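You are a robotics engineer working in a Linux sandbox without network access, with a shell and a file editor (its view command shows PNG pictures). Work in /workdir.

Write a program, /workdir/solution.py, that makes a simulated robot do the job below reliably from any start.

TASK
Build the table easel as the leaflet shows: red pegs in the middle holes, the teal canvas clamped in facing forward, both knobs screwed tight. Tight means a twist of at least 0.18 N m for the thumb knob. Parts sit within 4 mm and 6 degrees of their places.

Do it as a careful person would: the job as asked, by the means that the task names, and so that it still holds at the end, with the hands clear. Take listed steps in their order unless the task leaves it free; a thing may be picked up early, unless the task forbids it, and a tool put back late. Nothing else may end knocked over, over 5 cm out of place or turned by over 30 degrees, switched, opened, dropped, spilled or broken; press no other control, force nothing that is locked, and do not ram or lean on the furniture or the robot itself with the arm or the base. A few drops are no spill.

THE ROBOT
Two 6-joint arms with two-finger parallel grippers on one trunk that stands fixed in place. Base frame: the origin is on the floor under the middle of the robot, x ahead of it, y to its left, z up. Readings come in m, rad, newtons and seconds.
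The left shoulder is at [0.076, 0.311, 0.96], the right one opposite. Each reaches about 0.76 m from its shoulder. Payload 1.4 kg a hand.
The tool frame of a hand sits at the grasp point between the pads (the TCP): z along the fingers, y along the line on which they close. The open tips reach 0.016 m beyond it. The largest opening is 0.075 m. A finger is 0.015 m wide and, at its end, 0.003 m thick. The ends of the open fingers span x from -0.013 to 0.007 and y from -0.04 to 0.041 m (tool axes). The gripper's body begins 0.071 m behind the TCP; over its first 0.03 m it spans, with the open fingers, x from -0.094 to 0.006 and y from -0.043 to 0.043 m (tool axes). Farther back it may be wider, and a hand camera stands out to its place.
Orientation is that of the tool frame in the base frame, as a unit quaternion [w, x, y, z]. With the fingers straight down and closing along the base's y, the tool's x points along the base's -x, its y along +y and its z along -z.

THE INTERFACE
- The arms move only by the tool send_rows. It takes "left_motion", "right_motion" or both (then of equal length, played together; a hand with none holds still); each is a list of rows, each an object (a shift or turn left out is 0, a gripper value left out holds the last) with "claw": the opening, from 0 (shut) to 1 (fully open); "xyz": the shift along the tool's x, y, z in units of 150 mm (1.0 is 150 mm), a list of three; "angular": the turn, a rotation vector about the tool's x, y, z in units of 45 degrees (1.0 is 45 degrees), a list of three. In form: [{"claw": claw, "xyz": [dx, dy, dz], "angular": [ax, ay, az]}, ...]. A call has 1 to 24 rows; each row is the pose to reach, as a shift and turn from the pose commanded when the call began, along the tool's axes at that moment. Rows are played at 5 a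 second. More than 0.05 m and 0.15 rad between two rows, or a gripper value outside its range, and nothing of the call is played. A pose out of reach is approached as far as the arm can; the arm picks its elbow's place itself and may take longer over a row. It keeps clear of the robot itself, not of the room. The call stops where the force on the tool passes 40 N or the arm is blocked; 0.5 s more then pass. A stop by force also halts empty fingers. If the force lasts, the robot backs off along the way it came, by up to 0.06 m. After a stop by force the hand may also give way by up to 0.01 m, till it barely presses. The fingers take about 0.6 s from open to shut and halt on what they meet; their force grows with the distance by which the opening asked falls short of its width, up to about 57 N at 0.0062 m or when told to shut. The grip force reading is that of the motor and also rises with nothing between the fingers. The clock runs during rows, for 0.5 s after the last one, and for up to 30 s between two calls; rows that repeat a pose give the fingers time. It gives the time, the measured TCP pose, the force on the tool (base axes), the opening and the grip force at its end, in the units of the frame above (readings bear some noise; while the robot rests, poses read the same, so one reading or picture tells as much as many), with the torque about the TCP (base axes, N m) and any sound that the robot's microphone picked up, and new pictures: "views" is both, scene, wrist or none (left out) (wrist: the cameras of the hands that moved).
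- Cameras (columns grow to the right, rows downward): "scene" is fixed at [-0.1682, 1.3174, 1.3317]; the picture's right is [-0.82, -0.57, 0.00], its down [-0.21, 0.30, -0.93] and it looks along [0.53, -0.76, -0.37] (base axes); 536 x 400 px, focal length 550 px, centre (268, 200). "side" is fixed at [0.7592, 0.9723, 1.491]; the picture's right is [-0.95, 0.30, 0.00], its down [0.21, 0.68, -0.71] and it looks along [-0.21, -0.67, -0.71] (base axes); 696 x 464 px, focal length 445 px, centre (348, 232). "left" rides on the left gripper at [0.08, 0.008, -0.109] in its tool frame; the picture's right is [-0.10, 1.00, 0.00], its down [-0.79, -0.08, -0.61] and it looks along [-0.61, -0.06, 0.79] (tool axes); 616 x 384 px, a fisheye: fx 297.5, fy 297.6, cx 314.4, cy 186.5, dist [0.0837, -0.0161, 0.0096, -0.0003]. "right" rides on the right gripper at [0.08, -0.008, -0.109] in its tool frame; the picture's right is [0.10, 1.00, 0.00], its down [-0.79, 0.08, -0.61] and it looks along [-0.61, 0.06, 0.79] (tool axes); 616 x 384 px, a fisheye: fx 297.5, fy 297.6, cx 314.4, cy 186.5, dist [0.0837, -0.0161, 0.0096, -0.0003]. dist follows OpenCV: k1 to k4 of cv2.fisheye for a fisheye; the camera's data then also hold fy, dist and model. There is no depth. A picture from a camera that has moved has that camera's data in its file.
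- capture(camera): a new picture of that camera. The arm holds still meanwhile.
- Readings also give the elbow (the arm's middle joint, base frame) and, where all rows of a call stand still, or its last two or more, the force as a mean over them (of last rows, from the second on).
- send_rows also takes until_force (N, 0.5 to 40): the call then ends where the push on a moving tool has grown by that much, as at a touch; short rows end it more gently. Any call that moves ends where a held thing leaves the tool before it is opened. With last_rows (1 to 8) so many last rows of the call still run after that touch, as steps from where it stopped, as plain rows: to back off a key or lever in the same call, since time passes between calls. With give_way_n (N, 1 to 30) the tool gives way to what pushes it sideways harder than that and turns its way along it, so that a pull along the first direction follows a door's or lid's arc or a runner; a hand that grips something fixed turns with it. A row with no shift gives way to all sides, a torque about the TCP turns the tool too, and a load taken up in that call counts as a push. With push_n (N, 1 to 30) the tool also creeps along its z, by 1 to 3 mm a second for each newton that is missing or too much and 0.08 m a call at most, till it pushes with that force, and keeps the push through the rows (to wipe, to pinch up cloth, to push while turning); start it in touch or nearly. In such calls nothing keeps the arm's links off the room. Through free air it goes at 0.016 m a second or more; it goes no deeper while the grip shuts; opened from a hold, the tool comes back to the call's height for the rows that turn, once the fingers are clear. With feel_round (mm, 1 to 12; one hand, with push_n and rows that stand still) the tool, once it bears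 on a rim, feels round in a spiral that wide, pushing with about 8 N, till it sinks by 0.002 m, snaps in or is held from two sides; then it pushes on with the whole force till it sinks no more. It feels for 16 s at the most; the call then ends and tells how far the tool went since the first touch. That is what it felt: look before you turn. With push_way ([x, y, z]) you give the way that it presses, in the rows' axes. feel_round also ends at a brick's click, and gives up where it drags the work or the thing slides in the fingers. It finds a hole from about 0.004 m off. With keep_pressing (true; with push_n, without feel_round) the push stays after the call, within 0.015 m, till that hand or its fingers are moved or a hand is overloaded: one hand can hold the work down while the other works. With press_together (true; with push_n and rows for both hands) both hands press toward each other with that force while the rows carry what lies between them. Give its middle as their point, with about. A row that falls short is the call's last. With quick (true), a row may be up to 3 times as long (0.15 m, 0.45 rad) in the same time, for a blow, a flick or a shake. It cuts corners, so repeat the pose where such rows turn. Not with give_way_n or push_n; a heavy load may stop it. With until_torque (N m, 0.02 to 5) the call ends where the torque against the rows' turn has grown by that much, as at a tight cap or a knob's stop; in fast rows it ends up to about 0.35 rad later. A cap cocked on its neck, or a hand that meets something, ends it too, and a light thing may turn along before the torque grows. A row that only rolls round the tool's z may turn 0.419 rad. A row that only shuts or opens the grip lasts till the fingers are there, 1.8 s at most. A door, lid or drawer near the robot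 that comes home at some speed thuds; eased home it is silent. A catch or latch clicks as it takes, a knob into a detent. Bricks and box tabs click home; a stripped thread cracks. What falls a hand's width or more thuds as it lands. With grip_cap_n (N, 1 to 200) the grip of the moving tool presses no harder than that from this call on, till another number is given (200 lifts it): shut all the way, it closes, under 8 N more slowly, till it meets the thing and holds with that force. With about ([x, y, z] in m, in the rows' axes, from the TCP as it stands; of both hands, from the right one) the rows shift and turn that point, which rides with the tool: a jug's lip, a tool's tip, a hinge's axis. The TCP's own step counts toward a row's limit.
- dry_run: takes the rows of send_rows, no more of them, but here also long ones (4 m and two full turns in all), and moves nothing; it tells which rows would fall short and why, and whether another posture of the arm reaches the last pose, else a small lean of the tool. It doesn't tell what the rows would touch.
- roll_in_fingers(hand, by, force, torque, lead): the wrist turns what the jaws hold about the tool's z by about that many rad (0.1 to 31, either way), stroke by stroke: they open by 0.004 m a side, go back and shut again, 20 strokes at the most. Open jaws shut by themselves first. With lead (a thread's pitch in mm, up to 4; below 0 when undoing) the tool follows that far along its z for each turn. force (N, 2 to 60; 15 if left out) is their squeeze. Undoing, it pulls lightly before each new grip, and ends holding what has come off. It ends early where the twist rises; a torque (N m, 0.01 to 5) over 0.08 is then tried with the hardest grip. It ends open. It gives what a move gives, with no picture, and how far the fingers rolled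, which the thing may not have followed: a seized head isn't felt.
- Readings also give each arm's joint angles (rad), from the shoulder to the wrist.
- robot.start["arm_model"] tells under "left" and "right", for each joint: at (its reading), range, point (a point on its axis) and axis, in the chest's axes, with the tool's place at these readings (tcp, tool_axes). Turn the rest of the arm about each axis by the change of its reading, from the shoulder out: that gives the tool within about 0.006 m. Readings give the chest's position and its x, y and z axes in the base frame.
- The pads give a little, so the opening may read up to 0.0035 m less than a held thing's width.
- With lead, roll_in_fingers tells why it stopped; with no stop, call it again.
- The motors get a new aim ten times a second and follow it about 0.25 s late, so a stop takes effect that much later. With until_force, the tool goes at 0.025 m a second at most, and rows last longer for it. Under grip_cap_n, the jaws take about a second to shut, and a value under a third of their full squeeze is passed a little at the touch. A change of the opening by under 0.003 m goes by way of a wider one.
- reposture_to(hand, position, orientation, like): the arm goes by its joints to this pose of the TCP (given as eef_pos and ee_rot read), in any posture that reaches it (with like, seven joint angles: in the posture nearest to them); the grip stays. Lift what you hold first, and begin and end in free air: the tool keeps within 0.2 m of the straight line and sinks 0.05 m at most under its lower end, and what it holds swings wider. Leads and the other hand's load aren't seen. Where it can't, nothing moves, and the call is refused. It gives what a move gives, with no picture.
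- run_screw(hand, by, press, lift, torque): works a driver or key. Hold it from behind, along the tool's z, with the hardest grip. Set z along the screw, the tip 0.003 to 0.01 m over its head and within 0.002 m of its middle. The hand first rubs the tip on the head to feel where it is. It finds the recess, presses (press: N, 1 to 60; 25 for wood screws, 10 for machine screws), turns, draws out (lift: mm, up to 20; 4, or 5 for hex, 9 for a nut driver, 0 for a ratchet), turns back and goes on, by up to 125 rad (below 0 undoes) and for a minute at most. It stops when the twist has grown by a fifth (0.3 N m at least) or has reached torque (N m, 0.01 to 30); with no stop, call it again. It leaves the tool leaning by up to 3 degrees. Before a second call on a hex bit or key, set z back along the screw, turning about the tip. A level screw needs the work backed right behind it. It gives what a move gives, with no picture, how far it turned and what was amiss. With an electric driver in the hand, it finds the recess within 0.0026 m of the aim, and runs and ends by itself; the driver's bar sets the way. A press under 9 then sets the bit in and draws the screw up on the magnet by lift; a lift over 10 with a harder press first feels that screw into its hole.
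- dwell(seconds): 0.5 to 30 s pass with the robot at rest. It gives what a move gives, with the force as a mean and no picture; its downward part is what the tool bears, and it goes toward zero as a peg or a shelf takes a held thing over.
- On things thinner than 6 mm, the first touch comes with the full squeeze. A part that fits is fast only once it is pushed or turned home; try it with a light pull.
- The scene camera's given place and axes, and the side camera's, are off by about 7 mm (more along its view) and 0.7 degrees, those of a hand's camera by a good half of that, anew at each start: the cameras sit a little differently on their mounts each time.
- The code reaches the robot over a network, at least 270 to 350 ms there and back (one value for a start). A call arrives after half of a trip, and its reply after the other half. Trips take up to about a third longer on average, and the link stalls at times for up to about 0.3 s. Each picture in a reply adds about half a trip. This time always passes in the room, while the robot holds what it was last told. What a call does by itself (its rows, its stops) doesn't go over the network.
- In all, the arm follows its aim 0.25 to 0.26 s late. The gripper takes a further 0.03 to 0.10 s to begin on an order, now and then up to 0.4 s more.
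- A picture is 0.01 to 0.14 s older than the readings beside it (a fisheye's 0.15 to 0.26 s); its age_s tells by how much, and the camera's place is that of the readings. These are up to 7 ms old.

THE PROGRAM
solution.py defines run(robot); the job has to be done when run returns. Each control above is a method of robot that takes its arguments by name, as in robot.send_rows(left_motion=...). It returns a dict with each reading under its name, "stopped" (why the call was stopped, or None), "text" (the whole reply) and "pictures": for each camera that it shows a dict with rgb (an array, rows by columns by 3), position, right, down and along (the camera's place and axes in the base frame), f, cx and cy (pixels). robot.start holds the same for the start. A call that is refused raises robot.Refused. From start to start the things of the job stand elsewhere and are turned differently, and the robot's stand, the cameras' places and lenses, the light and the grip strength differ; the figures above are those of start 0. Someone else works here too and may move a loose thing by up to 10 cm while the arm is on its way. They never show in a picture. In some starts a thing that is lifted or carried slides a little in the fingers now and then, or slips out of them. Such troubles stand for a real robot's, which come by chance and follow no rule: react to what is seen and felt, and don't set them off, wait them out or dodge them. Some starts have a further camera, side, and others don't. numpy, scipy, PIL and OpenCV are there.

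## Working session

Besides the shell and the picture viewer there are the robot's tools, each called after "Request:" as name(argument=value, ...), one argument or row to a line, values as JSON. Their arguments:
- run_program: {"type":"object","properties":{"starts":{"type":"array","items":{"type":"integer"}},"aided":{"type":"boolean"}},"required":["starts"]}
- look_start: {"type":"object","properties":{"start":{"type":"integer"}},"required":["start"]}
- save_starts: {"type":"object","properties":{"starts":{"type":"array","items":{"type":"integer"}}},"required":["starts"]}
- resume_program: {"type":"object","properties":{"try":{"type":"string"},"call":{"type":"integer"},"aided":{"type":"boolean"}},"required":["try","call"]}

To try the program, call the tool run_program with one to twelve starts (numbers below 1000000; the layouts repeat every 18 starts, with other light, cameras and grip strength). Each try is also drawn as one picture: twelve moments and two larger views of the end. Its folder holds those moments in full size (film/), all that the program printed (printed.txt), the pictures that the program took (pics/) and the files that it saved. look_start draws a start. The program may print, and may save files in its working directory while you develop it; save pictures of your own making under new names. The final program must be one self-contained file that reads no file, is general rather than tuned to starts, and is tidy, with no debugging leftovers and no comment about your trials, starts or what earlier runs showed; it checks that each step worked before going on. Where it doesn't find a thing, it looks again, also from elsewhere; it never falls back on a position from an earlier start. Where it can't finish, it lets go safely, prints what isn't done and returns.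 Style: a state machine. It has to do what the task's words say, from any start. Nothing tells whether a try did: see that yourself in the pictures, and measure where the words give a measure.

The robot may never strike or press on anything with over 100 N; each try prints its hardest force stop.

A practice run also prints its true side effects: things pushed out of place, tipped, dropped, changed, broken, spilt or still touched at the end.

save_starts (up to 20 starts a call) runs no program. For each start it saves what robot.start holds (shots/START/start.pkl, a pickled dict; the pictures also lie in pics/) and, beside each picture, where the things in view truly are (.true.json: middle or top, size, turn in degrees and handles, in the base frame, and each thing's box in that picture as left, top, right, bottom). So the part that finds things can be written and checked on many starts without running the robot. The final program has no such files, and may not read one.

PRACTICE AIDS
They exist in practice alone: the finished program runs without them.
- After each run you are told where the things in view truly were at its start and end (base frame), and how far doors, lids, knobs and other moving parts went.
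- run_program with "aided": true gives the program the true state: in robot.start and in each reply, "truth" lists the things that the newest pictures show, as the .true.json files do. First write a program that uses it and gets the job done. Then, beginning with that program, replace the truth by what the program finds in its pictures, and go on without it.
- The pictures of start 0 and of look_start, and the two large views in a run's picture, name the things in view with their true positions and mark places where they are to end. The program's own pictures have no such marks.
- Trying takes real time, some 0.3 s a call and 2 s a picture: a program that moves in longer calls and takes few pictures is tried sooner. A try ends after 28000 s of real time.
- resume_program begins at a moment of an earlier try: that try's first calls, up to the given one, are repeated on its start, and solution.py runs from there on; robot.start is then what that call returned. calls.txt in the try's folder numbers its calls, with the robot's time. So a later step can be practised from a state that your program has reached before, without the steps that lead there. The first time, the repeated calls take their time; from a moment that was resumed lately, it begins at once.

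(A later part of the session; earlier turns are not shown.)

```bash
cd /workdir && cat src/f_motion.py
```

```text
from e_belief import *

# ---------------------------------------------------------------- keeping clear

FAR = 0.03
TRAVEL_GAP, TIGHT_GAP = 0.018, 0.009
LINK_RADIUS = 0.042


class Trouble(Exception):
    """A step did not work; the text says what was seen or felt."""


class Stopped(Trouble):
    """A move ended early: on a force, on a torque or because the arm was blocked."""


class Unsuited(Trouble):
    """The easel does not stand well for a step."""


def link_balls(places, ways):
    """Centres of balls that cover an arm: upper arm, bent forearm, wrist and the motor that stands out from it."""
    shares, hump = np.linspace(0, 1, 6)[:, None], vec(0, 0.1, 0.13, 0.09, 0.045, 0)[:, None]
    upper, fore = (places[..., k, None, :] * (1 - shares) + places[..., k + 1, None, :] * shares for k in (1, 2))
    fore = fore + hump * np.cross(places[..., 3:4, :] - places[..., 2:3, :], ways[..., 2:3, :])
    wrist = places[..., 4:5, :] + vec(0, 0.067)[:, None] * ways[..., 4:5, :]
    return np.concatenate([upper[..., 1:5, :], fore, wrist], -2)


def lowest(shape, poses):
    """How far the shape keeps above the table at each pose."""
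    return (poses[:, 2, :3] @ shape.corners.T).min(1) + poses[:, 2, 3] - TABLE_Z


def hand_gaps(poses, opening, obstacles, on_table=False):
    """The least gap, up to FAR, of a hand at each of these poses. With on_table, the fingertips
    may come down to the table."""
    fingers = jaws(round(opening * 1000))
    gaps = [lowest(PALM, poses), lowest(CAMERA, poses), np.full(len(poses), FAR)]
    tips = lowest(fingers, poses)
    gaps.append(np.where(tips > -0.0015, FAR, tips) if on_table else tips)
    gaps += [shape_gap(shape, poses, still, T, FAR)
             for shape in (fingers, PALM, CAMERA) for still, T in obstacles]
    return np.min(gaps, axis=0)


class Room:
    """What an arm has to keep clear of, with its opening and its load as (shape, pose in the
    tool)."""

    def __init__(self, arm, opening, obstacles, load=None, other=None):
        self.arm, self.opening, self.load = arm, opening, load
        self.obstacles, self.other = list(obstacles), other

    def gaps(self, Q, on_table=False):
        """The least gap, up to FAR, at each of these joint readings. With on_table, the
        fingertips and the load may come down to the table."""
        poses, *joints = self.arm.links(np.atleast_2d(Q))
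        balls, trunk = link_balls(*joints), [(TRUNK, np.eye(4))]
        gaps = [hand_gaps(poses, self.opening, self.obstacles + trunk, on_table)]
        moving = [(shape, poses) for shape in (jaws(round(self.opening * 1000)), PALM, CAMERA)]
        if self.load:
            shape, where = self.load[0], poses @ self.load[1]
            moving.append((shape, where))
            gaps += [shape_gap(shape, where, still, T, FAR) for still, T in self.obstacles + trunk]
            gaps += [] if on_table else [lowest(shape, where)]
        for still, T in self.obstacles:
            gaps.append(still.gap(apply(inv(T), balls), FAR + LINK_RADIUS).min(1) - LINK_RADIUS)
        if self.other:
            gaps += self.gaps_to_other_arm(moving, balls)
        return np.min(gaps, axis=0)

    def gaps_to_other_arm(self, moving, balls):
        extra = 0.012
        T, *joints = self.other.links(self.other.q)
        theirs, reach = link_balls(*joints), FAR + LINK_RADIUS + extra
        gaps = [np.linalg.norm(balls[:, :, None] - theirs, axis=3).min((1, 2)) - 2 * LINK_RADIUS]
        for shape, where in moving:
            local = (theirs - where[:, None, :3, 3]) @ where[:, :3, :3]
            gaps.append(shape.gap(local, reach).min(1) - LINK_RADIUS)
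        for still in (jaws(round(self.other.opening * 1000)), PALM, CAMERA):
            gaps.append(still.gap(apply(inv(T), balls), reach).min(1) - LINK_RADIUS)
            gaps += [shape_gap(shape, where, still, T, FAR + extra) for shape, where in moving]
        return [gap - extra for gap in gaps]

    def route(self, start, goal, random, patience):
        """Waypoints of a clear way between two postures, or None. Two trees of ways grow from
        the ends; near the ends, the way may be as tight as they are."""
        ends, widening, wanted = np.minimum(self.gaps([start, goal]) - 0.002, TRAVEL_GAP), 0.25, TRAVEL_GAP

        def advance(a, b):
            """How far from a toward b the way is clear."""
            Q = np.linspace(a, b, 2 + int(joint_way(a, b) / 0.010))
            needed = np.minimum(np.minimum(ends[0] + widening * joint_way(Q, start),
                                           ends[1] + widening * joint_way(Q, goal)), wanted)
            for first in range(1, len(Q), 16):
                tight = np.flatnonzero(self.gaps(Q[first:first + 16]) < needed[first:first + 16])
                if len(tight):
                    return Q[max(first + tight[0] - 2, 0)]
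            return b

        if advance(start, goal) is goal:
            return [start, goal]
        trees = [[start]], [[goal]]
        for attempt in range(patience):
            mine, theirs = trees[attempt % 2], trees[1 - attempt % 2]
            widening, wanted = 0.25 / (1 + attempt / 40), np.interp(attempt, (100, 250), (TRAVEL_GAP, TIGHT_GAP))
            way = stem = mine[random.integers(len(mine)) * (random.random() < 0.7)]
            for q in self.waypoints(way[-1], theirs[0][0], attempt, random):
                via = advance(way[-1], q)
                way = way + [via] * int(joint_way(via, way[-1]) > 0.015)
                if via is not q:
                    break
            if len(way) == len(stem):
                continue
            mine.append(way)
            via = way[-1]
            for rest in (theirs[0], min(theirs, key=lambda w: joint_way(w[-1], via)))[len(theirs) == 1:]:
                if advance(via, rest[-1]) is rest[-1]:
                    way = mine[-1] + rest[::-1]
                    way, k = way[::-1] if attempt % 2 else way, 1
                    while k < len(way) - 1:
                        if advance(way[k - 1], way[k + 1]) is way[k + 1]:
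                            del way[k]
                        else:
                            k += 1
                    return way
        return None

    def waypoints(self, near, far, attempt, random):
        """Postures worth trying on the way: raised, drawn back, and more random as attempts
        fail; now and then steps along a straight line, as out of a narrow place."""
        wild = min(attempt / 60, 1) * random.random()
        q = near + random.uniform(0, 0.6) ** 2 * (far - near) * (random.random() > wild)
        T = forward(self.arm.hand, q + random.normal(0, 0.02 + 0.3 * wild ** 2, 6))
        inward = unit((arm_base(self.arm.hand) - T[:3, 3]) * vec(1, 1, 0))
        T = moved(T, random.uniform(0, 0.4) ** 2 * EZ + random.uniform(0, 0.33) ** 2 * inward
                  - random.uniform(0, 0.3) ** 2 * T[:3, 2] + random.normal(0, 0.06 * wild, 3))
        poses = [T]
        if wild > 0.8:
            T = forward(self.arm.hand, near)
            step = 0.025 * random.choice([EZ, -T[:3, 2]])
            poses = [moved(T, k * step) for k in range(1, random.integers(2, 9))]
        return np.clip(inverse(self.arm.hand, np.array(poses))[0], JOINT_LOW + vec(1, 1, 3, 1, 1, 1) / 10, JOINT_HIGH - 0.1)


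def joint_way(a, b):
    """About how far the hand's farthest point travels between two postures."""
    return np.linalg.norm((a - b) * vec(0.55, 0.5, 0.4, 0.28, 0.22, 0.14), axis=-1)


# ---------------------------------------------------------------- moving the arms

# How far a joint's command has to lead before friction lets the joint follow.
STICTION = vec(4, 17, 13, 13, 10, 7) * 1e-3
SHAKE = STICTION * vec(1, 1, -1, 1, 1, 1)
STIFFNESS = vec(80, 80, 80, 10, 10, 10)
DROOP = vec(0, 1.5, 3.3, -1, 0, 0) * 1e-3
WEIGHT = {"upright": 0.4, "ledge": 1.1, "canvas": 0.6, "clamp": 0.5, "rail": 0.2}


def tool_reading(reply, hand):
    w, x, y, z = reply[hand + "_ee_rot"]
    return pose(Rotation.from_quat([x, y, z, w]).as_matrix(), reply[hand + "_eef_pos"])


def give(arm, Q, force, point):
    """By how much the commands must lead the joints for a point of the tool to exert this force."""
    T, places, ways = arm.links(Q)
    levers = (T[..., :3, :] @ np.r_[point, 1])[..., None, :] - places
    return (ways * np.cross(levers, force)).sum(-1) / STIFFNESS


def shaken(Q, strength):
    """These postures with a small shake added, which keeps the joints from sticking."""
    return Q + (strength * (-1) ** np.arange(len(Q)))[:, None] * SHAKE


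class Driver:
    """Moves the arms and takes pictures, and keeps the belief's readings up to date."""

    def __init__(self, robot):
        self.robot, start = robot, robot.start
        self.belief = Belief({hand: inv(tool_reading(start, hand)) @ camera_pose(start["pictures"][hand])
                              for hand in HANDS})
        self.arms = self.belief.arms
        self.read(start)
        for hand, arm in self.arms.items():
            arm.command, arm.lens = tool_reading(start, hand), Lens(start["pictures"][hand])
            arm.aim = arm.q

    def other(self, arm):
        return next(a for a in self.arms.values() if a is not arm)

    def read(self, reply):
        self.reply = reply
        for hand, arm in self.arms.items():
            self.belief.arm_moved(arm, inverse(hand, tool_reading(reply, hand))[0])
            arm.opening = reply[hand + "_opening"]
            arm.force = np.array(reply[hand + "_contact_force"], float)
        return reply

    def picture(self, arm):
        return View(self.arms, arm.hand, self.robot.capture(camera=arm.hand)["pictures"][arm.hand])

    def room(self, arm, opening=None):
        """The arm's surroundings as they are believed to be now."""
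        held = self.belief.held(arm)
        return Room(arm, arm.opening if opening is None else opening, self.belief.placed(without=[held]),
                    held and (held.shape, held.local), self.other(arm))

    def send(self, arm, poses, opening=None, **options):
        """Command these poses, one per row."""
        for first in range(0, len(poses), 24):
            rows = []
            for T in poses[first:first + 24]:
                step = inv(arm.command) @ T
                rows.append({"xyz": (step[:3, 3] / 0.15).tolist(),
                             "angular": (rotvec(step) / (np.pi / 4)).tolist()})
                if opening is not None:
                    rows[-1]["claw"] = float(np.clip(opening / FULL_OPENING, 0, 1))
            reply = self.read(self.robot.send_rows(**{arm.hand + "_motion": rows}, **options))
            arm.command = T
            held = self.belief.held(arm)
            stop = reply["stopped"] or "out of reach" in reply["text"] and "the arm fell short of its way"
            if stop:
                self.resume(arm, reply)
            if held and opening is None and arm.opening < EMPTY:
                raise Trouble(f"the jaws are empty: the {held.kind} has slipped out")
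            if stop:
                raise Stopped(stop.split(";")[0])
        return reply

    def resume(self, arm, reply):
        """After a call that ended where it liked, command the pose at which the tool rests."""
        arm.command, arm.aim = tool_reading(reply, arm.hand), arm.q
        try:
            self.read(self.robot.reposture_to(hand=arm.hand, position=list(reply[arm.hand + "_eef_pos"]),
                                              orientation=list(reply[arm.hand + "_ee_rot"])))
        except self.robot.Refused:
            pass

    def play(self, arm, Q, **options):
        """Command these joint readings, one per row; steps that are too long are divided."""
        Q, held = np.array(Q) + arm.bias - DROOP, self.belief.held(arm)
        if held:
            Q += give(arm, Q, WEIGHT.get(held.kind, 0.0) * EZ, apply(held.local, held.shape.middle))
        Q = np.clip(Q, JOINT_LOW - 0.02, JOINT_HIGH + 0.02)
        poses, last = [], arm.command
        for T in forward(arm.hand, Q):
            distance, angle = apart(last, T)
            n = 1 + int(max(distance / 0.048, angle / 0.145))
            poses += [blend(last, T, (k + 1) / n) for k in range(n)]
            last = T
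        return self.send(arm, poses, **options)

    def paced(self, arm, way, speed):
        """Postures along these waypoints, one per row, at up to this speed and gently at the ends."""
        Q = np.vstack([np.linspace(a, b, 2 + int(joint_way(a, b) / 0.004)) for a, b in zip(way, way[1:])])
        T = forward(arm.hand, Q)
        cosines = (np.einsum("nij,nij->n", T[1:, :3, :3], T[:-1, :3, :3]) - 1) / 2
        rows = np.max([np.linalg.norm(np.diff(T[:, :3, 3], axis=0), axis=1) / (0.2 * speed),
                       np.arccos(np.clip(cosines, -1, 1)) / min(0.13, speed),
                       np.abs(np.diff(Q[:, 2])) / np.clip(0.15 * Q[1:, 2], 0.04, 0.2)], axis=0)
        rows = np.r_[0, np.cumsum(rows + 1e-9)]
        n = int(rows[-1] + 2.5)
        steps = np.minimum(np.minimum(np.arange(1, n + 1), np.arange(n, 0, -1)) / 2.5, 1)
        at = np.cumsum(steps) / steps.sum() * rows[-1]
        return np.column_stack([np.interp(at, rows, joint) for joint in Q.T])

    def follow(self, arm, way, speed, **options):
        """Go along the waypoints, leading each joint by its friction."""
        Q = self.paced(arm, way, speed)
        lead, leads = np.zeros(6), []
        for step in np.diff(np.vstack([way[0], Q]), axis=0):
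            lead = np.clip(lead + 4 * step, -0.7 * STICTION, 0.7 * STICTION)
            leads.append(lead)
        arm.aim = way[-1]
        return self.play(arm, np.vstack([Q + leads, Q[-1] + lead]), **options)

    def travel(self, arm, goal, speed=0.2, opening=None, patience=400):
        """Go to a posture along a clear way. If the arm is stopped, it steps back and tries
        once more, slowly."""
        widest = None if opening is None else max(opening, arm.opening)
        for last_try in (False, True):
            way = self.room(arm, opening=widest).route(arm.q, goal, self.belief.random, patience)
            if way is None:
                raise Trouble(f"no clear way for the {arm.hand} arm")
            arm.bias, arm.rests = np.zeros(6), 0
            try:
                self.follow(arm, way, 0.08 if last_try or len(way) > 4 else speed, opening=opening)
                return
            except Stopped:
                Q = np.vstack([way[0], self.paced(arm, way, 0.1)])
                here = np.argmin(joint_way(Q, arm.q))
                self.follow(arm, [arm.q, *Q[max(here - 4, 0):here + 1][::-1]], 0.08)
                if last_try:
                    raise

    def straight(self, arm, start, goal, count=None):
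        """Postures that take the tool along a straight line."""
        count = count or 2 + int(apart(start, goal)[0] / 0.01)
        return arm.solve(np.array([blend(start, goal, s) for s in np.linspace(0, 1, count)]))[0]

    def line(self, arm, goal, speed=0.06, **options):
        return self.follow(arm, self.straight(arm, arm.tool(), goal), speed, **options)

    def glide(self, arm, goal, step=0.002, shake=1.3, push=None, **options):
        """Go straight to the goal in small, shaken steps, so that friction leaves little of a
        miss. push is a force and the point of the tool that is to exert it."""
        start = arm.tool(arm.aim)
        distance, angle = apart(start, goal)
        Q = self.straight(arm, start, goal, 2 + int(max(distance / step, angle / 0.02)))[1:]
        arm.aim, tail = Q[-1], shake * vec(1, 1, 0.9, 0.75, 0.55, 0)
        Q = shaken(np.vstack([Q, np.tile(Q[-1], (6, 1))]), np.r_[np.full(len(Q), shake), tail])
        return self.play(arm, Q + (give(arm, Q, *push) if push else 0), **options)

    def hover(self, arm, goal, step=0.004):
        """Glide to a goal in free air, and make up from then on for the sag that shows there."""
        self.glide(arm, goal, step)
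        arm.rests = min(arm.rests + 1, 4)
        arm.bias = arm.bias + (arm.aim - arm.q) / (arm.rests + 0.7)

    def relax(self, arm):
        """Stop pressing on whatever the tool touches."""
        arm.aim = arm.q
        self.play(arm, [arm.q, arm.q])

    def jaws_to(self, arm, opening, **options):
        return self.send(arm, [arm.command] * 2, opening, **options)
```

```bash
cd /workdir && cat src/n_job.py | head -330
```

```text
from m_pushing import *

# ---------------------------------------------------------------- the job, as a state machine

MOST_TROUBLES, MOST_STEPS, MOST_PUSHES = 12, 70, 12
SHIFT_ALLOWED, PEG_IN, PEG_FULLY_IN = 0.0028, 0.0021, 0.0013
TURN_ALLOWED = {"upright": rad(4), "ledge": rad(6), "canvas": rad(3.5), "clamp": rad(4), "rail": rad(4)}


def fitting_of(hands, body, place):
    manner = Pressing if place.covered else {"canvas": Leaning, "knob": Screwing}.get(place.kind, Fitting)
    return manner(hands, body, place)


class State(enum.Enum):
    """Each state is the method of Job with its name, and returns the next state."""
    SURVEY = "find all things on the table"
    CHOOSE = "decide what is to be done next"
    SEARCH = "look for a thing that is not where it was"
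    SWEEP = "push a part to where a hand can take it"
    ARRANGE = "slide the easel to where the hands can work on it"
    CLEAR = "move a part out of the way"
    FETCH = "pick up the next part"
    PUT_DOWN = "put a held part back on the table"
    FIT = "put the held part into its place"
    CHECK = "see whether the part is home, and push it home if not"
    TIGHTEN = "screw a knob tight"
    TIDY = "push a block back to where it stood"
    INSPECT = "look the finished easel over"
    RECOVER = "get the hands free after a trouble"
    LEAVE = "let go, take the hands away and report"
    DONE = "done"


class Job:
    def __init__(self, robot):
        self.robot, self.hands = robot, Hands(robot)
        self.belief, self.planner, self.arms = self.hands.belief, self.hands.planner, self.hands.arms
        self.steps = leaflet_steps()
        self.places = sum(self.steps, [])
        self.place, self.hold, self.fitting, self.obstacle = self.places[0], None, None, None
        self.shunned, self.keep_out, self.goal, self.arranged = [], [], None, False
        self.views, self.due = [], None
        self.count = collections.Counter()

    def run(self):
        state = State.SURVEY
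        while state is not State.DONE:
            self.count["steps", self.place] += 1
            self.note(state)  #D
            try:
                state = getattr(self, state.name.lower())()
            except Exception as trouble:
                print(f"Trouble while trying to {state.value}: {trouble}")
                self.explain(trouble)  #D
                self.count["troubles", self.place] += 1
                state = State.LEAVE if self.worn_out() else State.RECOVER

    def worn_out(self):
        return (self.count["troubles", self.place] > MOST_TROUBLES
                or self.count["steps", self.place] > MOST_STEPS * (1 + (self.place is self.places[0])))

    # ---- what is known

    def held(self):
        return next((body for body in self.belief.bodies if isinstance(body.parent, Arm)), None)

    def lost(self):
        return [body for body in self.belief.bodies
                if body.missed >= LOST and body.kind != "leaflet" and body is not self.held()]

    def loose(self, kind):
        return [body for body in self.belief.all(kind) if body.parent is None]

    def loose_parts(self, without):
        return [body for body in self.planner.movable(without) if body.kind != "foot"]

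    def open_places(self):
        """The places of the leaflet's current step that are still to be done."""
        return next(filter(None, ([place for place in step if not place.done] for step in self.steps)), [])

    def is_home(self, place):
        offset, angle = misplacement(place.body, place)
        print("  misplacement", place.kind, offset * 1e3, "%.1f" % np.degrees(angle))  #D
        away = norm(np.maximum(offset, (-1, -1, 0))) - 0.0004 if place.kind == "canvas" else offset[2]
        return (away < self.shift_allowed(place) and angle < TURN_ALLOWED.get(place.kind, rad(12))
                and not is_astray(place.body, place))

    def shift_allowed(self, place):
        """A peg that stands out a little works its way farther out as the easel is worked on."""
        if place.kind != "peg" or self.count["reseated", place] > 4:
            return SHIFT_ALLOWED
        built = all(other.body for other in self.places)
        return PEG_IN if built or self.count["reseated", place] > 1 else PEG_FULLY_IN

    def given_up(self, place):
        return self.count["reseated", place] >= (8 if place.covered else 4)

    def work_on(self, body):
        self.fitting = fitting_of(self.hands, body, self.place)
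        return self.fitting

    def gone_by_then(self, body):
        """What will be out of the way, or can be moved away, when the body's turn comes."""
        later = body.kind in ("clamp", "rail", "knob", "cup")
        return self.planner.movable(body) + self.belief.all("canvas") * later

    def out_of_reach(self):
        """The parts that no hand can pick up where they lie; for those being pushed, at ease."""
        kinds = ("canvas", "peg", "ledge", "clamp", "rail", "knob", "cup") if self.loose("upright") else [self.place.kind]
        return [body for kind in kinds for body in self.loose(kind)
                if best_worth(self.planner.all_picks(body, self.gone_by_then(body)))
                < (0.6 if 0 < self.count["pushes", body] < 8 else 0.35)]

    def strayed_blocks(self):
        return [block for block in self.belief.bodies if "block" in block.kind
                and homeness(block, block.pose) < 0 and not self.belief.riders(block)]

    # ---- looking

    def first_views(self):
        hands, views = self.hands, []
        if hands.reply is self.robot.start:
            views = [View(self.arms, hand, self.robot.start["pictures"][hand]) for hand in HANDS]
        for view in views:
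            self.belief.seat_camera(view)
        for arm in list(self.arms.values())[::-1]:
            hands.park(hands.other(arm))
            for posture in SURVEY[arm.hand]:
                hands.travel(arm, rad(posture))
                views.append(hands.picture(arm))
        return views

    def survey(self):
        hands, belief = self.hands, self.belief
        views = self.views = self.views or self.first_views()
        belief.bodies = []
        for _ in range(3):
            missing = take_stock(belief, views)
            hands.read(hands.reply)
            if not set(missing) - {"leaflet", "peg block"}:
                for body in belief.bodies:
                    body.home = body.pose
                self.count["surveyed"] += 1
                self.views = []
                return State.CHOOSE
            suspects = hints(belief, views, missing)
            hands.read(hands.reply)
            views += hands.cover(suspects, 2)
            views += hands.cover(table_points(belief, WHOLE_TABLE), 3, views)
        raise Trouble("not found: " + ", ".join(missing))

    def search(self):
        hands, belief = self.hands, self.belief
        body = max(self.lost(), key=lambda b: (b.kind == "foot", b.shape.radius))
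        place = next((p for p in self.places if p.body is body), None)
        near = norm(body.middle - self.seat(self.place)[:3, 3]) < 0.25
        if not place and not self.place.body and body.kind == self.place.kind and near:
            place = self.place
        views = []
        if place:
            arm = min(self.arms.values(), key=lambda a: norm(body.middle - arm_base(a.hand)))
            views = hands.views_of(arm, [belief.foot, body], self.seat(place)[:3, 3])
        x, y, _ = body.middle
        for region in ((x - 0.15, x + 0.15, y - 0.15, y + 0.15), WHOLE_TABLE):
            views += hands.cover(table_points(belief, region), 3 if region is not WHOLE_TABLE else 8, views)
            margin = body.shape.radius * vec(-1, 1, -1, 1)
            found = find_again(belief, views, body, region + margin, place)
            hands.read(hands.reply)
            if found:
                break
        print("  search", body.kind, found, body.middle * 1e3, "on easel" * (body.parent is belief.foot), tr(hands.robot.last, body.kind))  #D
        body.missed = self.count["swept", self.place] = 0
        if place:
            place.body, place.done = body if body.parent is belief.foot else None, place.done and body.parent is belief.foot
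        if not found and body.kind == self.place.kind:
            raise Trouble(f"the {body.kind} is nowhere to be seen")
        return State.CHOOSE

    # ---- deciding

    def seat(self, place):
        return self.belief.foot.pose @ place.local

    def choose(self):
        if not self.count["surveyed"]:
            return State.SURVEY
        if self.worn_out():
            return State.LEAVE
        if self.held() and self.held() is self.due and self.belief.foot.missed < LOST:
            return State.FIT
        if self.lost():
            return State.SEARCH
        for place in self.places:
            if place.kind == "canvas" and place.done and not self.is_home(place) and not self.given_up(place):
                place.done = False
        places = self.open_places()
        if places and self.place not in places:
            self.place, self.shunned = places[0], []
        unswept = places and not self.place.body and not self.count["swept", self.place]
        if self.held() and not (unswept and self.held().kind == "upright"):
            return State.PUT_DOWN
        if unswept:
            return State.SWEEP
        if places and self.place.body:
            return State.TIGHTEN if self.place.kind == "knob" else State.CHECK
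        if self.strayed_blocks() and self.count["tidied"] < 8:
            return State.TIDY
        return State.FETCH if places else State.INSPECT

    # ---- getting parts and easel within reach

    def sweep(self):
        stick, far = self.held(), self.out_of_reach()
        print("  far", [(b.kind, b.middle * 1e3) for b in far])  #D
        held = [[Pusher(stick.parent, self.hands.as_held(stick).grasp)]] if stick else []
        sticks = [[Pusher(arm, grasp) for grasp in STICK_GRASPS] for arm in self.arms.values() if self.loose("upright")]
        fingers = [[Pusher(arm)] for arm in self.arms.values()]
        for sets, lenient in itertools.product((held, sticks, fingers), (False, True)):
            tasks = itertools.product(sets, [body for body in far if self.count["pushes", body] < MOST_PUSHES])
            for pushers, body in sorted(tasks, key=lambda task: self.awkwardness(task[0][0].arm, task[1])):
                pushes = self.freeing_push(body, pushers, lenient)
                uses = [Hold(push.arm, push.pusher.grasp, np.eye(4), max(push.worth, 0) + 0.4)
                        for push in sorted(pushes, key=lambda push: -push.worth) if push.pusher.grasp]
                if not pushes:
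                    continue
                if sets is held or sets is fingers and not stick:
                    pushes[0].make(self.hands)
                elif stick:
                    self.put_away(stick, uses)
                elif not self.take(self.loose("upright"), uses, STICK_GRASPS):
                    continue
                self.count["pushes", body] += 1
                return State.CHOOSE
        self.count["swept", self.place] += 1
        return State.CHOOSE

    def awkwardness(self, arm, body):
        """How far the arm has to reach to push the body; the arm on the uprights' side gets a start."""
        stick = min((norm(b.middle - arm_base(arm.hand)) for b in self.loose("upright")), default=0.0)
        nearest = min(norm(body.middle - arm_base(hand)) for hand in HANDS)
        return norm(body.middle - arm_base(arm.hand)) - nearest + 0.04 * stick

    def freeing_push(self, body, pushers, lenient):
        """A push toward where the body can be picked up; if lenient, once other parts are gone."""
        belief = self.belief
        pushed = belief.all("canvas block")[0] if body.kind == "canvas" else body
        offset = inv(pushed.pose) @ body.pose
        gone = [b for b in self.gone_by_then(body) if lenient or b.kind in ("canvas", "upright", "ledge")]
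        obstacles = belief.placed([body, pushed, *gone, *self.arms.values()])
        if pushed is body and not lenient:
            obstacles += [(block.shape, block.pose @ turn(EZ, s * SKEWS[-1]))
                          for block in belief.all("canvas block") for s in BOTH]

        def worth_at(poses):
            worth = pick_worth(body.kind, poses @ offset, obstacles, 0.01 if pushed is body else 0.004)
            return worth if pushed is body else np.where(worth > 0, 2 + worth + 2 * homeness(pushed, poses), -1)

        return next_push(belief, pushed, pushers, worth_at, 6 if lenient else 3)

    def take(self, bodies, uses, more=()):
        """Pick one of the bodies up with one of these holds, or else put it where that can be
        done. Tells whether either was possible."""
        planner = self.planner
        picks = {body: self.good_picks(body) + (planner.picks(body, body.pose, choices=more) if more else [])
                 for body in bodies}
        options = [(*pair, None, body) for body in bodies for pair in planner.pairs(picks[body], uses)[:1]]
        if max((option[0] for option in options), default=0) < 0.8:
            for body in bodies:
                stop = picks[body] and not self.direct(body.kind) and planner.stopover(body, picks[body], uses)
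                if stop:
                    options.append((stop[0] - 0.2 - 0.3 * self.count["stops", body], *stop[1:], body))
        if not options:
            return False
        worth, hold, spot, body = max(options, key=lambda option: option[0])
        print("  take", body.kind, "%.2f" % worth, hold.arm.hand, (GRASPS[body.kind] + list(more)).index(hold.grasp), "skew %.0f" % np.degrees(hold.skew), "" if spot is None else spot[:3, 3] * 1e3)  #D
        self.pick(body, hold)
        if spot is not None:
            self.count["stops", body] += 1
            self.hands.set_down(body, spot)
        return True

    def good_picks(self, body, ignored=()):
        """The ways to pick the body up; of the canvas, at first only the gentlest."""
        picks = self.planner.all_picks(body, ignored)
        if body.kind == "canvas":
            best = best_worth(self.planner.all_picks(body, self.planner.movable(body)))
            picks = [pick for pick in picks if pick.worth > best - 0.15 - 0.15 * self.count["troubles", self.place]]
        return picks

    def direct(self, kind):
        """Whether such a part should go to the easel without being set down on the way. The canvas
        should, as it could topple; each dead end calls for the other way."""
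        return (self.count["dead ends", kind] + (kind == "canvas")) % 2 == 1

    def pick(self, body, hold):
        self.hold, self.due = (body, hold.arm, hold.grasp), None
        self.hands.pick(body, hold)

    def put_away(self, body, uses):
        held = [self.hands.as_held(body)]
        stop = (uses and self.planner.stopover(body, held, uses)
                or self.planner.stopover(body, held, self.planner.any_hold(body.kind) + held))
        if not stop:
            raise Trouble(f"there is no spot on the table for the {body.kind}")
        self.hands.set_down(body, stop[2])

    def put_down(self):
        body = self.held()
        self.put_away(body, self.planner.fittings(body, self.place) if body.kind == self.place.kind else [])
        return State.CHOOSE

    def fetch(self):
        planner, bodies = self.planner, self.loose(self.place.kind)
        if not any(self.good_picks(body, planner.movable(body)) for body in bodies):
            self.count["swept", self.place] = 0
            for body in bodies:
                self.count["pushes", body] //= 2
                planner.crowded[body] += 1
            raise Trouble(f"no hand reaches the {self.place.kind}")
        options = {place: planner.fittings(bodies[0], place) for place in self.open_places() if not place.body}
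        if best_worth(options[self.place]) < 0.35 < max(map(best_worth, options.values())):
            self.place = max(options, key=lambda place: best_worth(options[place]))
        uses, arranged, self.arranged = options[self.place], self.arranged, False
        print("  fetch", self.place.kind, "%.2f" % best_worth(uses), arranged)  #D
        if not arranged and self.prospect(lenient=True) < 0:
            return State.ARRANGE
        if best_worth(uses) > 0.2 and self.take(bodies, uses):
            self.due = self.held()
            return State.CHOOSE
```

```bash
cd /workdir && cat src/n_job.py | tail -n +331
```

```text
        return self.unblock(bodies)

    def unblock(self, bodies):
        """Find what keeps the hands from picking up or from fitting a part, and have it moved."""
        planner, options = self.planner, []
        for body in bodies:
            picks = self.good_picks(body, planner.movable(body))
            uses = planner.fittings(body, self.place, ignored=self.loose_parts(body))
            paths = pick_path(body.pose), fit_path(self.place, self.seat(self.place))
            ways = [(worth, pick, next(use for use in uses if (use.arm, use.grasp) == (pick.arm, pick.grasp)))
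                    for worth, pick in planner.pairs(picks, uses)[:8]]
            if not self.direct(body.kind):
                ways += [(min(pick.worth, use.worth) - 0.2, pick, use) for pick in picks[:4] for use in uses[:2]]
            for worth, *holds in ways:
                blockers = [b for hold, path in zip(holds, paths) for b in planner.blockers(body, hold, path)
                            if b.kind != "foot" or path is paths[0]]
                if blockers:
                    zones = [swept_by(hold, path) for hold, path in zip(holds, paths)]
                    options.append((worth - 0.3 * len(blockers), blockers, zones))
        if not options:
            self.count["dead ends", self.place.kind] += 1
            raise Trouble(f"no hand can bring the {self.place.kind} to its place")
        _, blockers, zones = max(options, key=lambda option: option[0])
        self.obstacle, self.goal = min(blockers, key=lambda b: (b.kind != "foot", b.middle[0])), None
        if self.obstacle.kind == "foot":
            self.keep_out = zones[0]
            return self.stand_elsewhere()
        self.keep_out = zones[0] + zones[1]
        return State.CLEAR

    def stand_elsewhere(self):
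        self.shunned.append(self.belief.foot.pose)
        return State.ARRANGE

    def clear(self):
        body, planner = self.obstacle, self.planner
        picks = planner.all_picks(body)
        stop = picks and planner.stopover(body, picks, planner.any_hold(body.kind), self.keep_out)
        print("  clear", body.kind, stop and stop[2][:3, 3] * 1e3)  #D
        if not stop:
            self.shunned += [self.goal] if self.goal is not None else []
            raise Trouble(f"the {body.kind} is in the way and cannot be moved")
        self.pick(body, stop[1])
        self.hands.set_down(body, stop[2])
        return State.CHOOSE

    def prospect(self, lenient):
        """Above 0 if the current place can be worked on with the easel standing as it does;
        if lenient, once the loose parts are moved out of the way."""
        planner, place = self.planner, self.place
        body = place.body or self.loose(place.kind)[0]
        if place.kind == "knob":
            stroke = Screwing(self.hands, body, place).best_stroke()
            if place.body or stroke.length < 1.6 * SHORTEST_STROKE:
                return stroke.length - 1.6 * SHORTEST_STROKE
        ignored = self.loose_parts(body) * lenient
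        if place.body:
            return best_worth(fitting_of(self.hands, body, place).holds_in_place(ignored)) - 0.2
        uses = planner.fittings(body, place, ignored=ignored)
        if best_worth(uses) < 0.35:
            return best_worth(uses) - 0.35
        picks = [pick for body in self.loose(place.kind) for pick in self.good_picks(body, self.loose_parts(body))]
        if self.direct(place.kind):
            return max([worth for worth, _ in planner.pairs(picks, uses)] + [0]) - 0.35
        return best_worth(picks) - 0.25

    def reach(self, place, body):
        """How the stand of the easel suits this place, and the picking up of this body for it."""
        earlier = self.places[:self.places.index(place)]
        tools = fitting_tools(place, [p for p in self.places if p is not place and (p.body or p in earlier)])
        tools, zones = {arm: tools for arm in self.arms.values()}, {}
        picks = self.good_picks(body, self.planner.movable(body)) if body else []
        for arm in tools if picks else []:
            if self.direct(place.kind):
                mine = [pick for pick in picks if pick.arm is arm and any(pick.grasp is t[0] for t in tools[arm])]
                tools[arm] = [tool for tool in tools[arm] if any(pick.grasp is tool[0] for pick in mine)]
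                zones[arm] = mine and swept_by(mine[0], pick_path(body.pose))
            elif norm((body.middle - arm_base(picks[0].arm.hand))[:2]) > 0.58:
                zones[arm] = swept_by(picks[0], pick_path(body.pose))
        return Reach(tools, zones)

    def best_way(self, stands):
        """The way to a stand that suits the current place, if possible with nothing to move aside."""
        foot, options = self.belief.foot, []
        todo = [self.place] + [place for place in self.places if not place.done and place is not self.place]
        now, loose = foot.local, {kind: iter(sorted(self.loose(kind), key=lambda b: b.middle[0])) for kind in GRASPS}
        reaches = [self.reach(place, None if place.body else next(loose[place.kind], None)) for place in todo]
        keep_out, self.keep_out = self.keep_out * (self.obstacle is foot), []
        for way in itertools.islice(stands.ways(reaches, self.shunned, keep_out), 12):
            foot.local = way[-1]
            try:
                merit = sum(self.prospect(lenient) > 0 for lenient in (True, False))
            finally:
                foot.local = now
            print("   way", len(way), way[-1][:2, 3] * 1e3, "%.0f" % np.degrees(yaw_of(way[-1])), merit, [b.kind for b in stands.in_the_way(way)])  #D
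            if merit or len(way) > 1:
                options.append((merit - 0.15 * len(options), way))
                if merit == 2:
                    break
        if not options:
            self.count["dead ends", self.place.kind] += 1
            raise Trouble("the easel cannot be slid to a better stand")
        return max(options, key=lambda option: option[0])[1]

    def arrange(self):
        foot, planner = self.belief.foot, self.planner
        stands = Stands(planner, foot)
        way = self.best_way(stands)
        self.goal, blockers = way[-1], stands.in_the_way(way)
        swept = [(shape, T @ local) for T in way[::2] + way[-1:] for shape, local in stands.easel]
        while len(way) > 1 and not blockers:
            found = sliding_hold(planner, foot, way)
            if not found:
                found = sliding_hold(planner, foot, way, planner.movable(foot))
                blockers = found and planner.blockers(foot, found[0], pick_path(foot.pose) + way[:found[1]])
                if not blockers:
                    self.shunned.append(way[-1])
                    raise Trouble("no hand can slide the easel that way")
                swept += swept_by(found[0], way[:found[1]])
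                break
            hold, count = found
            print("  slide", hold.arm.hand, GRASPS["foot"].index(hold.grasp), count, "of", len(way))  #D
            self.hold = foot, hold.arm, hold.grasp
            self.hands.slide(foot, hold, way[:count])
            distance, angle = apart(foot.pose, way[count - 1])
            if distance > 0.015 or angle > rad(10):
                return State.CHOOSE
            way = [foot.pose] + way[count:]
        if blockers:
            self.obstacle, self.keep_out = min(blockers, key=lambda b: b.middle[0]), swept
            return State.CLEAR
        self.arranged = True
        return State.CHOOSE

    # ---- building

    def fit(self):
        self.due = None
        self.work_on(self.held()).install()
        return State.CHOOSE

    def finish(self, place):
        """Count the place as done. Work on the knobs and on the cups shakes the pegs, and that on
        the cups may shift the canvas, so these are checked again afterwards."""
        place.done, place.body.missed = True, 0
        shaken_kinds = {"knob": ("peg",), "cup": ("peg", "canvas")}.get(place.kind, ())
        if all(p.done for p in self.places if p.kind == place.kind):
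            for again in (p for p in self.places if p.kind in shaken_kinds and p.body):
                again.done, again.covered, again.body.missed = False, again.kind == "peg", 1
                self.count["reseated", again] = self.count["steps", again] = 0

    def check(self):
        place, earlier = self.place, self.places[self.places.index(self.place) - 1]
        fitting = self.work_on(place.body)
        if place.body.missed or not self.is_home(place):
            fitting.look_over()
        if place.body.missed and not self.count["searched", place]:
            self.count["searched", place] += 1
            place.body.missed = LOST
        elif self.is_home(place) or self.given_up(place):
            self.finish(place)
            if place.kind == "upright":
                self.belief.learn_seated(place.body, fitting.depth())
        elif place.kind != "clamp" or self.is_home(earlier) or self.given_up(earlier):
            self.count["reseated", place] += 1
            try:
                fitting.reseat()
            except Unsuited:
                if self.prospect(lenient=False) < 0:
                    return self.stand_elsewhere()
                raise
        return State.CHOOSE

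    def tighten(self):
        try:
            self.work_on(self.place.body).tighten()
        except Unsuited:
            return self.stand_elsewhere()
        self.finish(self.place)
        return State.CHOOSE

    def tidy(self):
        block = self.strayed_blocks()[0]
        self.count["tidied"] += 1
        for arm in sorted(self.arms.values(), key=lambda a: norm(block.middle - arm_base(a.hand))):
            for push in next_push(self.belief, block, [Pusher(arm)], lambda poses: homeness(block, poses) - 0.1):
                push.make(self.hands)
                return State.CHOOSE
        return State.CHOOSE

    def inspect(self):
        belief = self.belief
        for arm in self.arms.values():
            self.hands.park(self.hands.other(arm))
            self.hands.views_of(arm, [belief.foot, belief.all("canvas")[0]], belief.all("canvas")[0].middle, 1)
        amiss = [place for place in self.places if not self.is_home(place) or place.body.missed >= LOST]
        self.count["inspections"] += 1
        if amiss and self.count["inspections"] < 3:
            for place in amiss:
                place.done = False
            return State.CHOOSE
        return State.LEAVE

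    # ---- when something has gone wrong, and at the end

    def recover(self):
        hands, belief, body, fitting = self.hands, self.belief, self.held(), self.fitting
        if self.hold:
            self.planner.failed[self.hold] += 1
        self.hold = self.fitting = None
        if body and body.parent.opening < EMPTY:
            belief.put(body, None, laid_flat(body, body.pose), ON_TABLE)
            body.missed = LOST
        elif body and fitting and fitting.body is body and fitting.entered:
            fitting.release()
        elif body and fitting and fitting.body is body and fitting.at_entry():
            fitting.back_out(fitting.place.entry + HOVER)
        for arm in self.arms.values():
            if hands.room(arm).gaps(arm.q)[0] < 0.012:
                if not belief.held(arm):
                    hands.jaws_to(arm, opening_for(arm.opening, 0.005))
                hands.withdraw(arm)
        if fitting and fitting.body is self.held():
            self.count["retries", body] += 1
            if self.count["retries", body] % (4 if body.kind == "canvas" else 2):
                self.due = body
        return State.CHOOSE

    def leave(self):
        for step in (self.recover, lambda: self.held() and self.put_down(),
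                     *(functools.partial(self.hands.park, arm) for arm in self.arms.values())):
            try:
                step()
            except Exception as trouble:
                print(f"Trouble while leaving: {trouble}")
        undone = [place.kind for place in self.places if not place.done or not self.is_home(place)]
        undone += [f"{block.kind} back in its place" for block in self.strayed_blocks()]
        print("Not done: " + ", ".join(undone) if undone else "The easel is built.")
        return State.DONE


def run(robot):
    Job(robot).run()
```

```bash
cd /workdir && grep -n "NO_FIT\|GOOD_FIT\|FAIR_FIT" src/d_vision.py | head; ls -d runs/026_*; sed -n 200,230p $(ls -d runs/026_* | head -1)/log.txt | cut -c1-220
```

```text
204:GOOD_FIT, FAIR_FIT, NO_FIT = 0.62, 0.47, 0.27
240:        return self.quality > GOOD_FIT and self.evidence > 6
runs/026_start148
runs/026_start158
runs/026_start159
runs/026_start160
runs/026_start161
runs/026_start162
runs/026_start165
runs/026_start167
runs/026_start168
runs/026_start170
runs/026_start172
runs/026_start174
== CHOOSE upright 1 call 161 t 370 cpu 42
== CHECK upright 1 call 161 t 370 cpu 42
  misplacement upright [   0.7    1.0    0.1] 0.5
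  misplacement upright [   0.7    1.0    0.1] 0.5
== CHOOSE upright 1 call 161 t 370 cpu 42
== SWEEP peg 2 call 161 t 370 cpu 42
  far []
== CHOOSE peg 2 call 161 t 370 cpu 42
== FETCH peg 2 call 161 t 370 cpu 42
  fetch peg 0.77 False
  take peg 0.92 right 9 skew 0 
  look r 167 lea 0.67/38 can 0.85/80 can 0.81/42 cla 0.81/71 rai 0.97/113 cup 0.87/7 peg 0.95/36 kno 0.80/36 kno 0.77/38
  look r 169 lea 0.76/39 can 0.86/65 can 0.69/17 cla 0.64/54 rai 0.98/115 peg 0.93/10 peg 0.97/35 kno 0.70/39 kno 0.75/39
  grip miss [  -0.9   -0.4    0.9    0.3   -0.1   -0.0]
  opening 12.9
  look r 174 lea 0.72/44 can 0.86/69 can 0.81/28 cla 0.64/73 rai 0.96/115 peg 0.93/9 cup 0.91/11 peg 0.95/25 kno 0.69/37 kno 0.74/38
  in hand change [  -0.0   -0.4   -1.8   -0.2    0.6    0.0]
== FIT peg 2 call 174 t 413 cpu 52
  look r 177 foo 0.77/66 led 0.54/7 upr 0.99/134 upr 0.98/79 peg 0.72/25
  look l 179 foo 0.90/141 lea 0.59/85 upr 0.85/103 upr 0.90/32 peg 0.91/24
  look r 181 foo 0.88/78 led 0.49/8 upr 0.99/128 upr 0.97/77 peg 0.76/26
  look l 182 foo 0.91/138 lea 0.84/84 upr 0.87/100 upr 0.90/33 peg 0.87/23
lined [   3.5   -4.2   10.0   -0.2   -0.2    0.2] bias [  -3.4   -5.6    4.6   -1.0    2.4    2.0]
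  look r 184 foo 0.87/83 led 0.52/11 upr 0.97/129 upr 0.94/93 peg 0.73/24
  look l 185 foo 0.90/139 lea 0.73/83 upr 0.88/102 upr 0.88/33 peg 0.98/22
lined [   2.8   -1.2    6.5   -0.0   -0.1    0.2] bias [  -2.8   -7.9    5.0   -0.7    2.0    1.1]
  look r 187 foo 0.86/83 led 0.52/11 upr 0.99/127 upr 0.97/98 peg 0.67/26
  look l 188 foo 0.90/140 lea 0.58/83 upr 0.89/101 upr 0.88/33 peg 0.96/22
lined [   2.8    0.2    6.6    0.2   -0.1    0.2] bias [  -2.5   -7.8    2.1    0.4    2.0    0.7]
 in [  -2.9    0.3   18.5    0.1   -0.1   -0.2]
 adv 14.5 [  -3.4   -0.7   17.2   -0.2   -0.1   -0.1]
```

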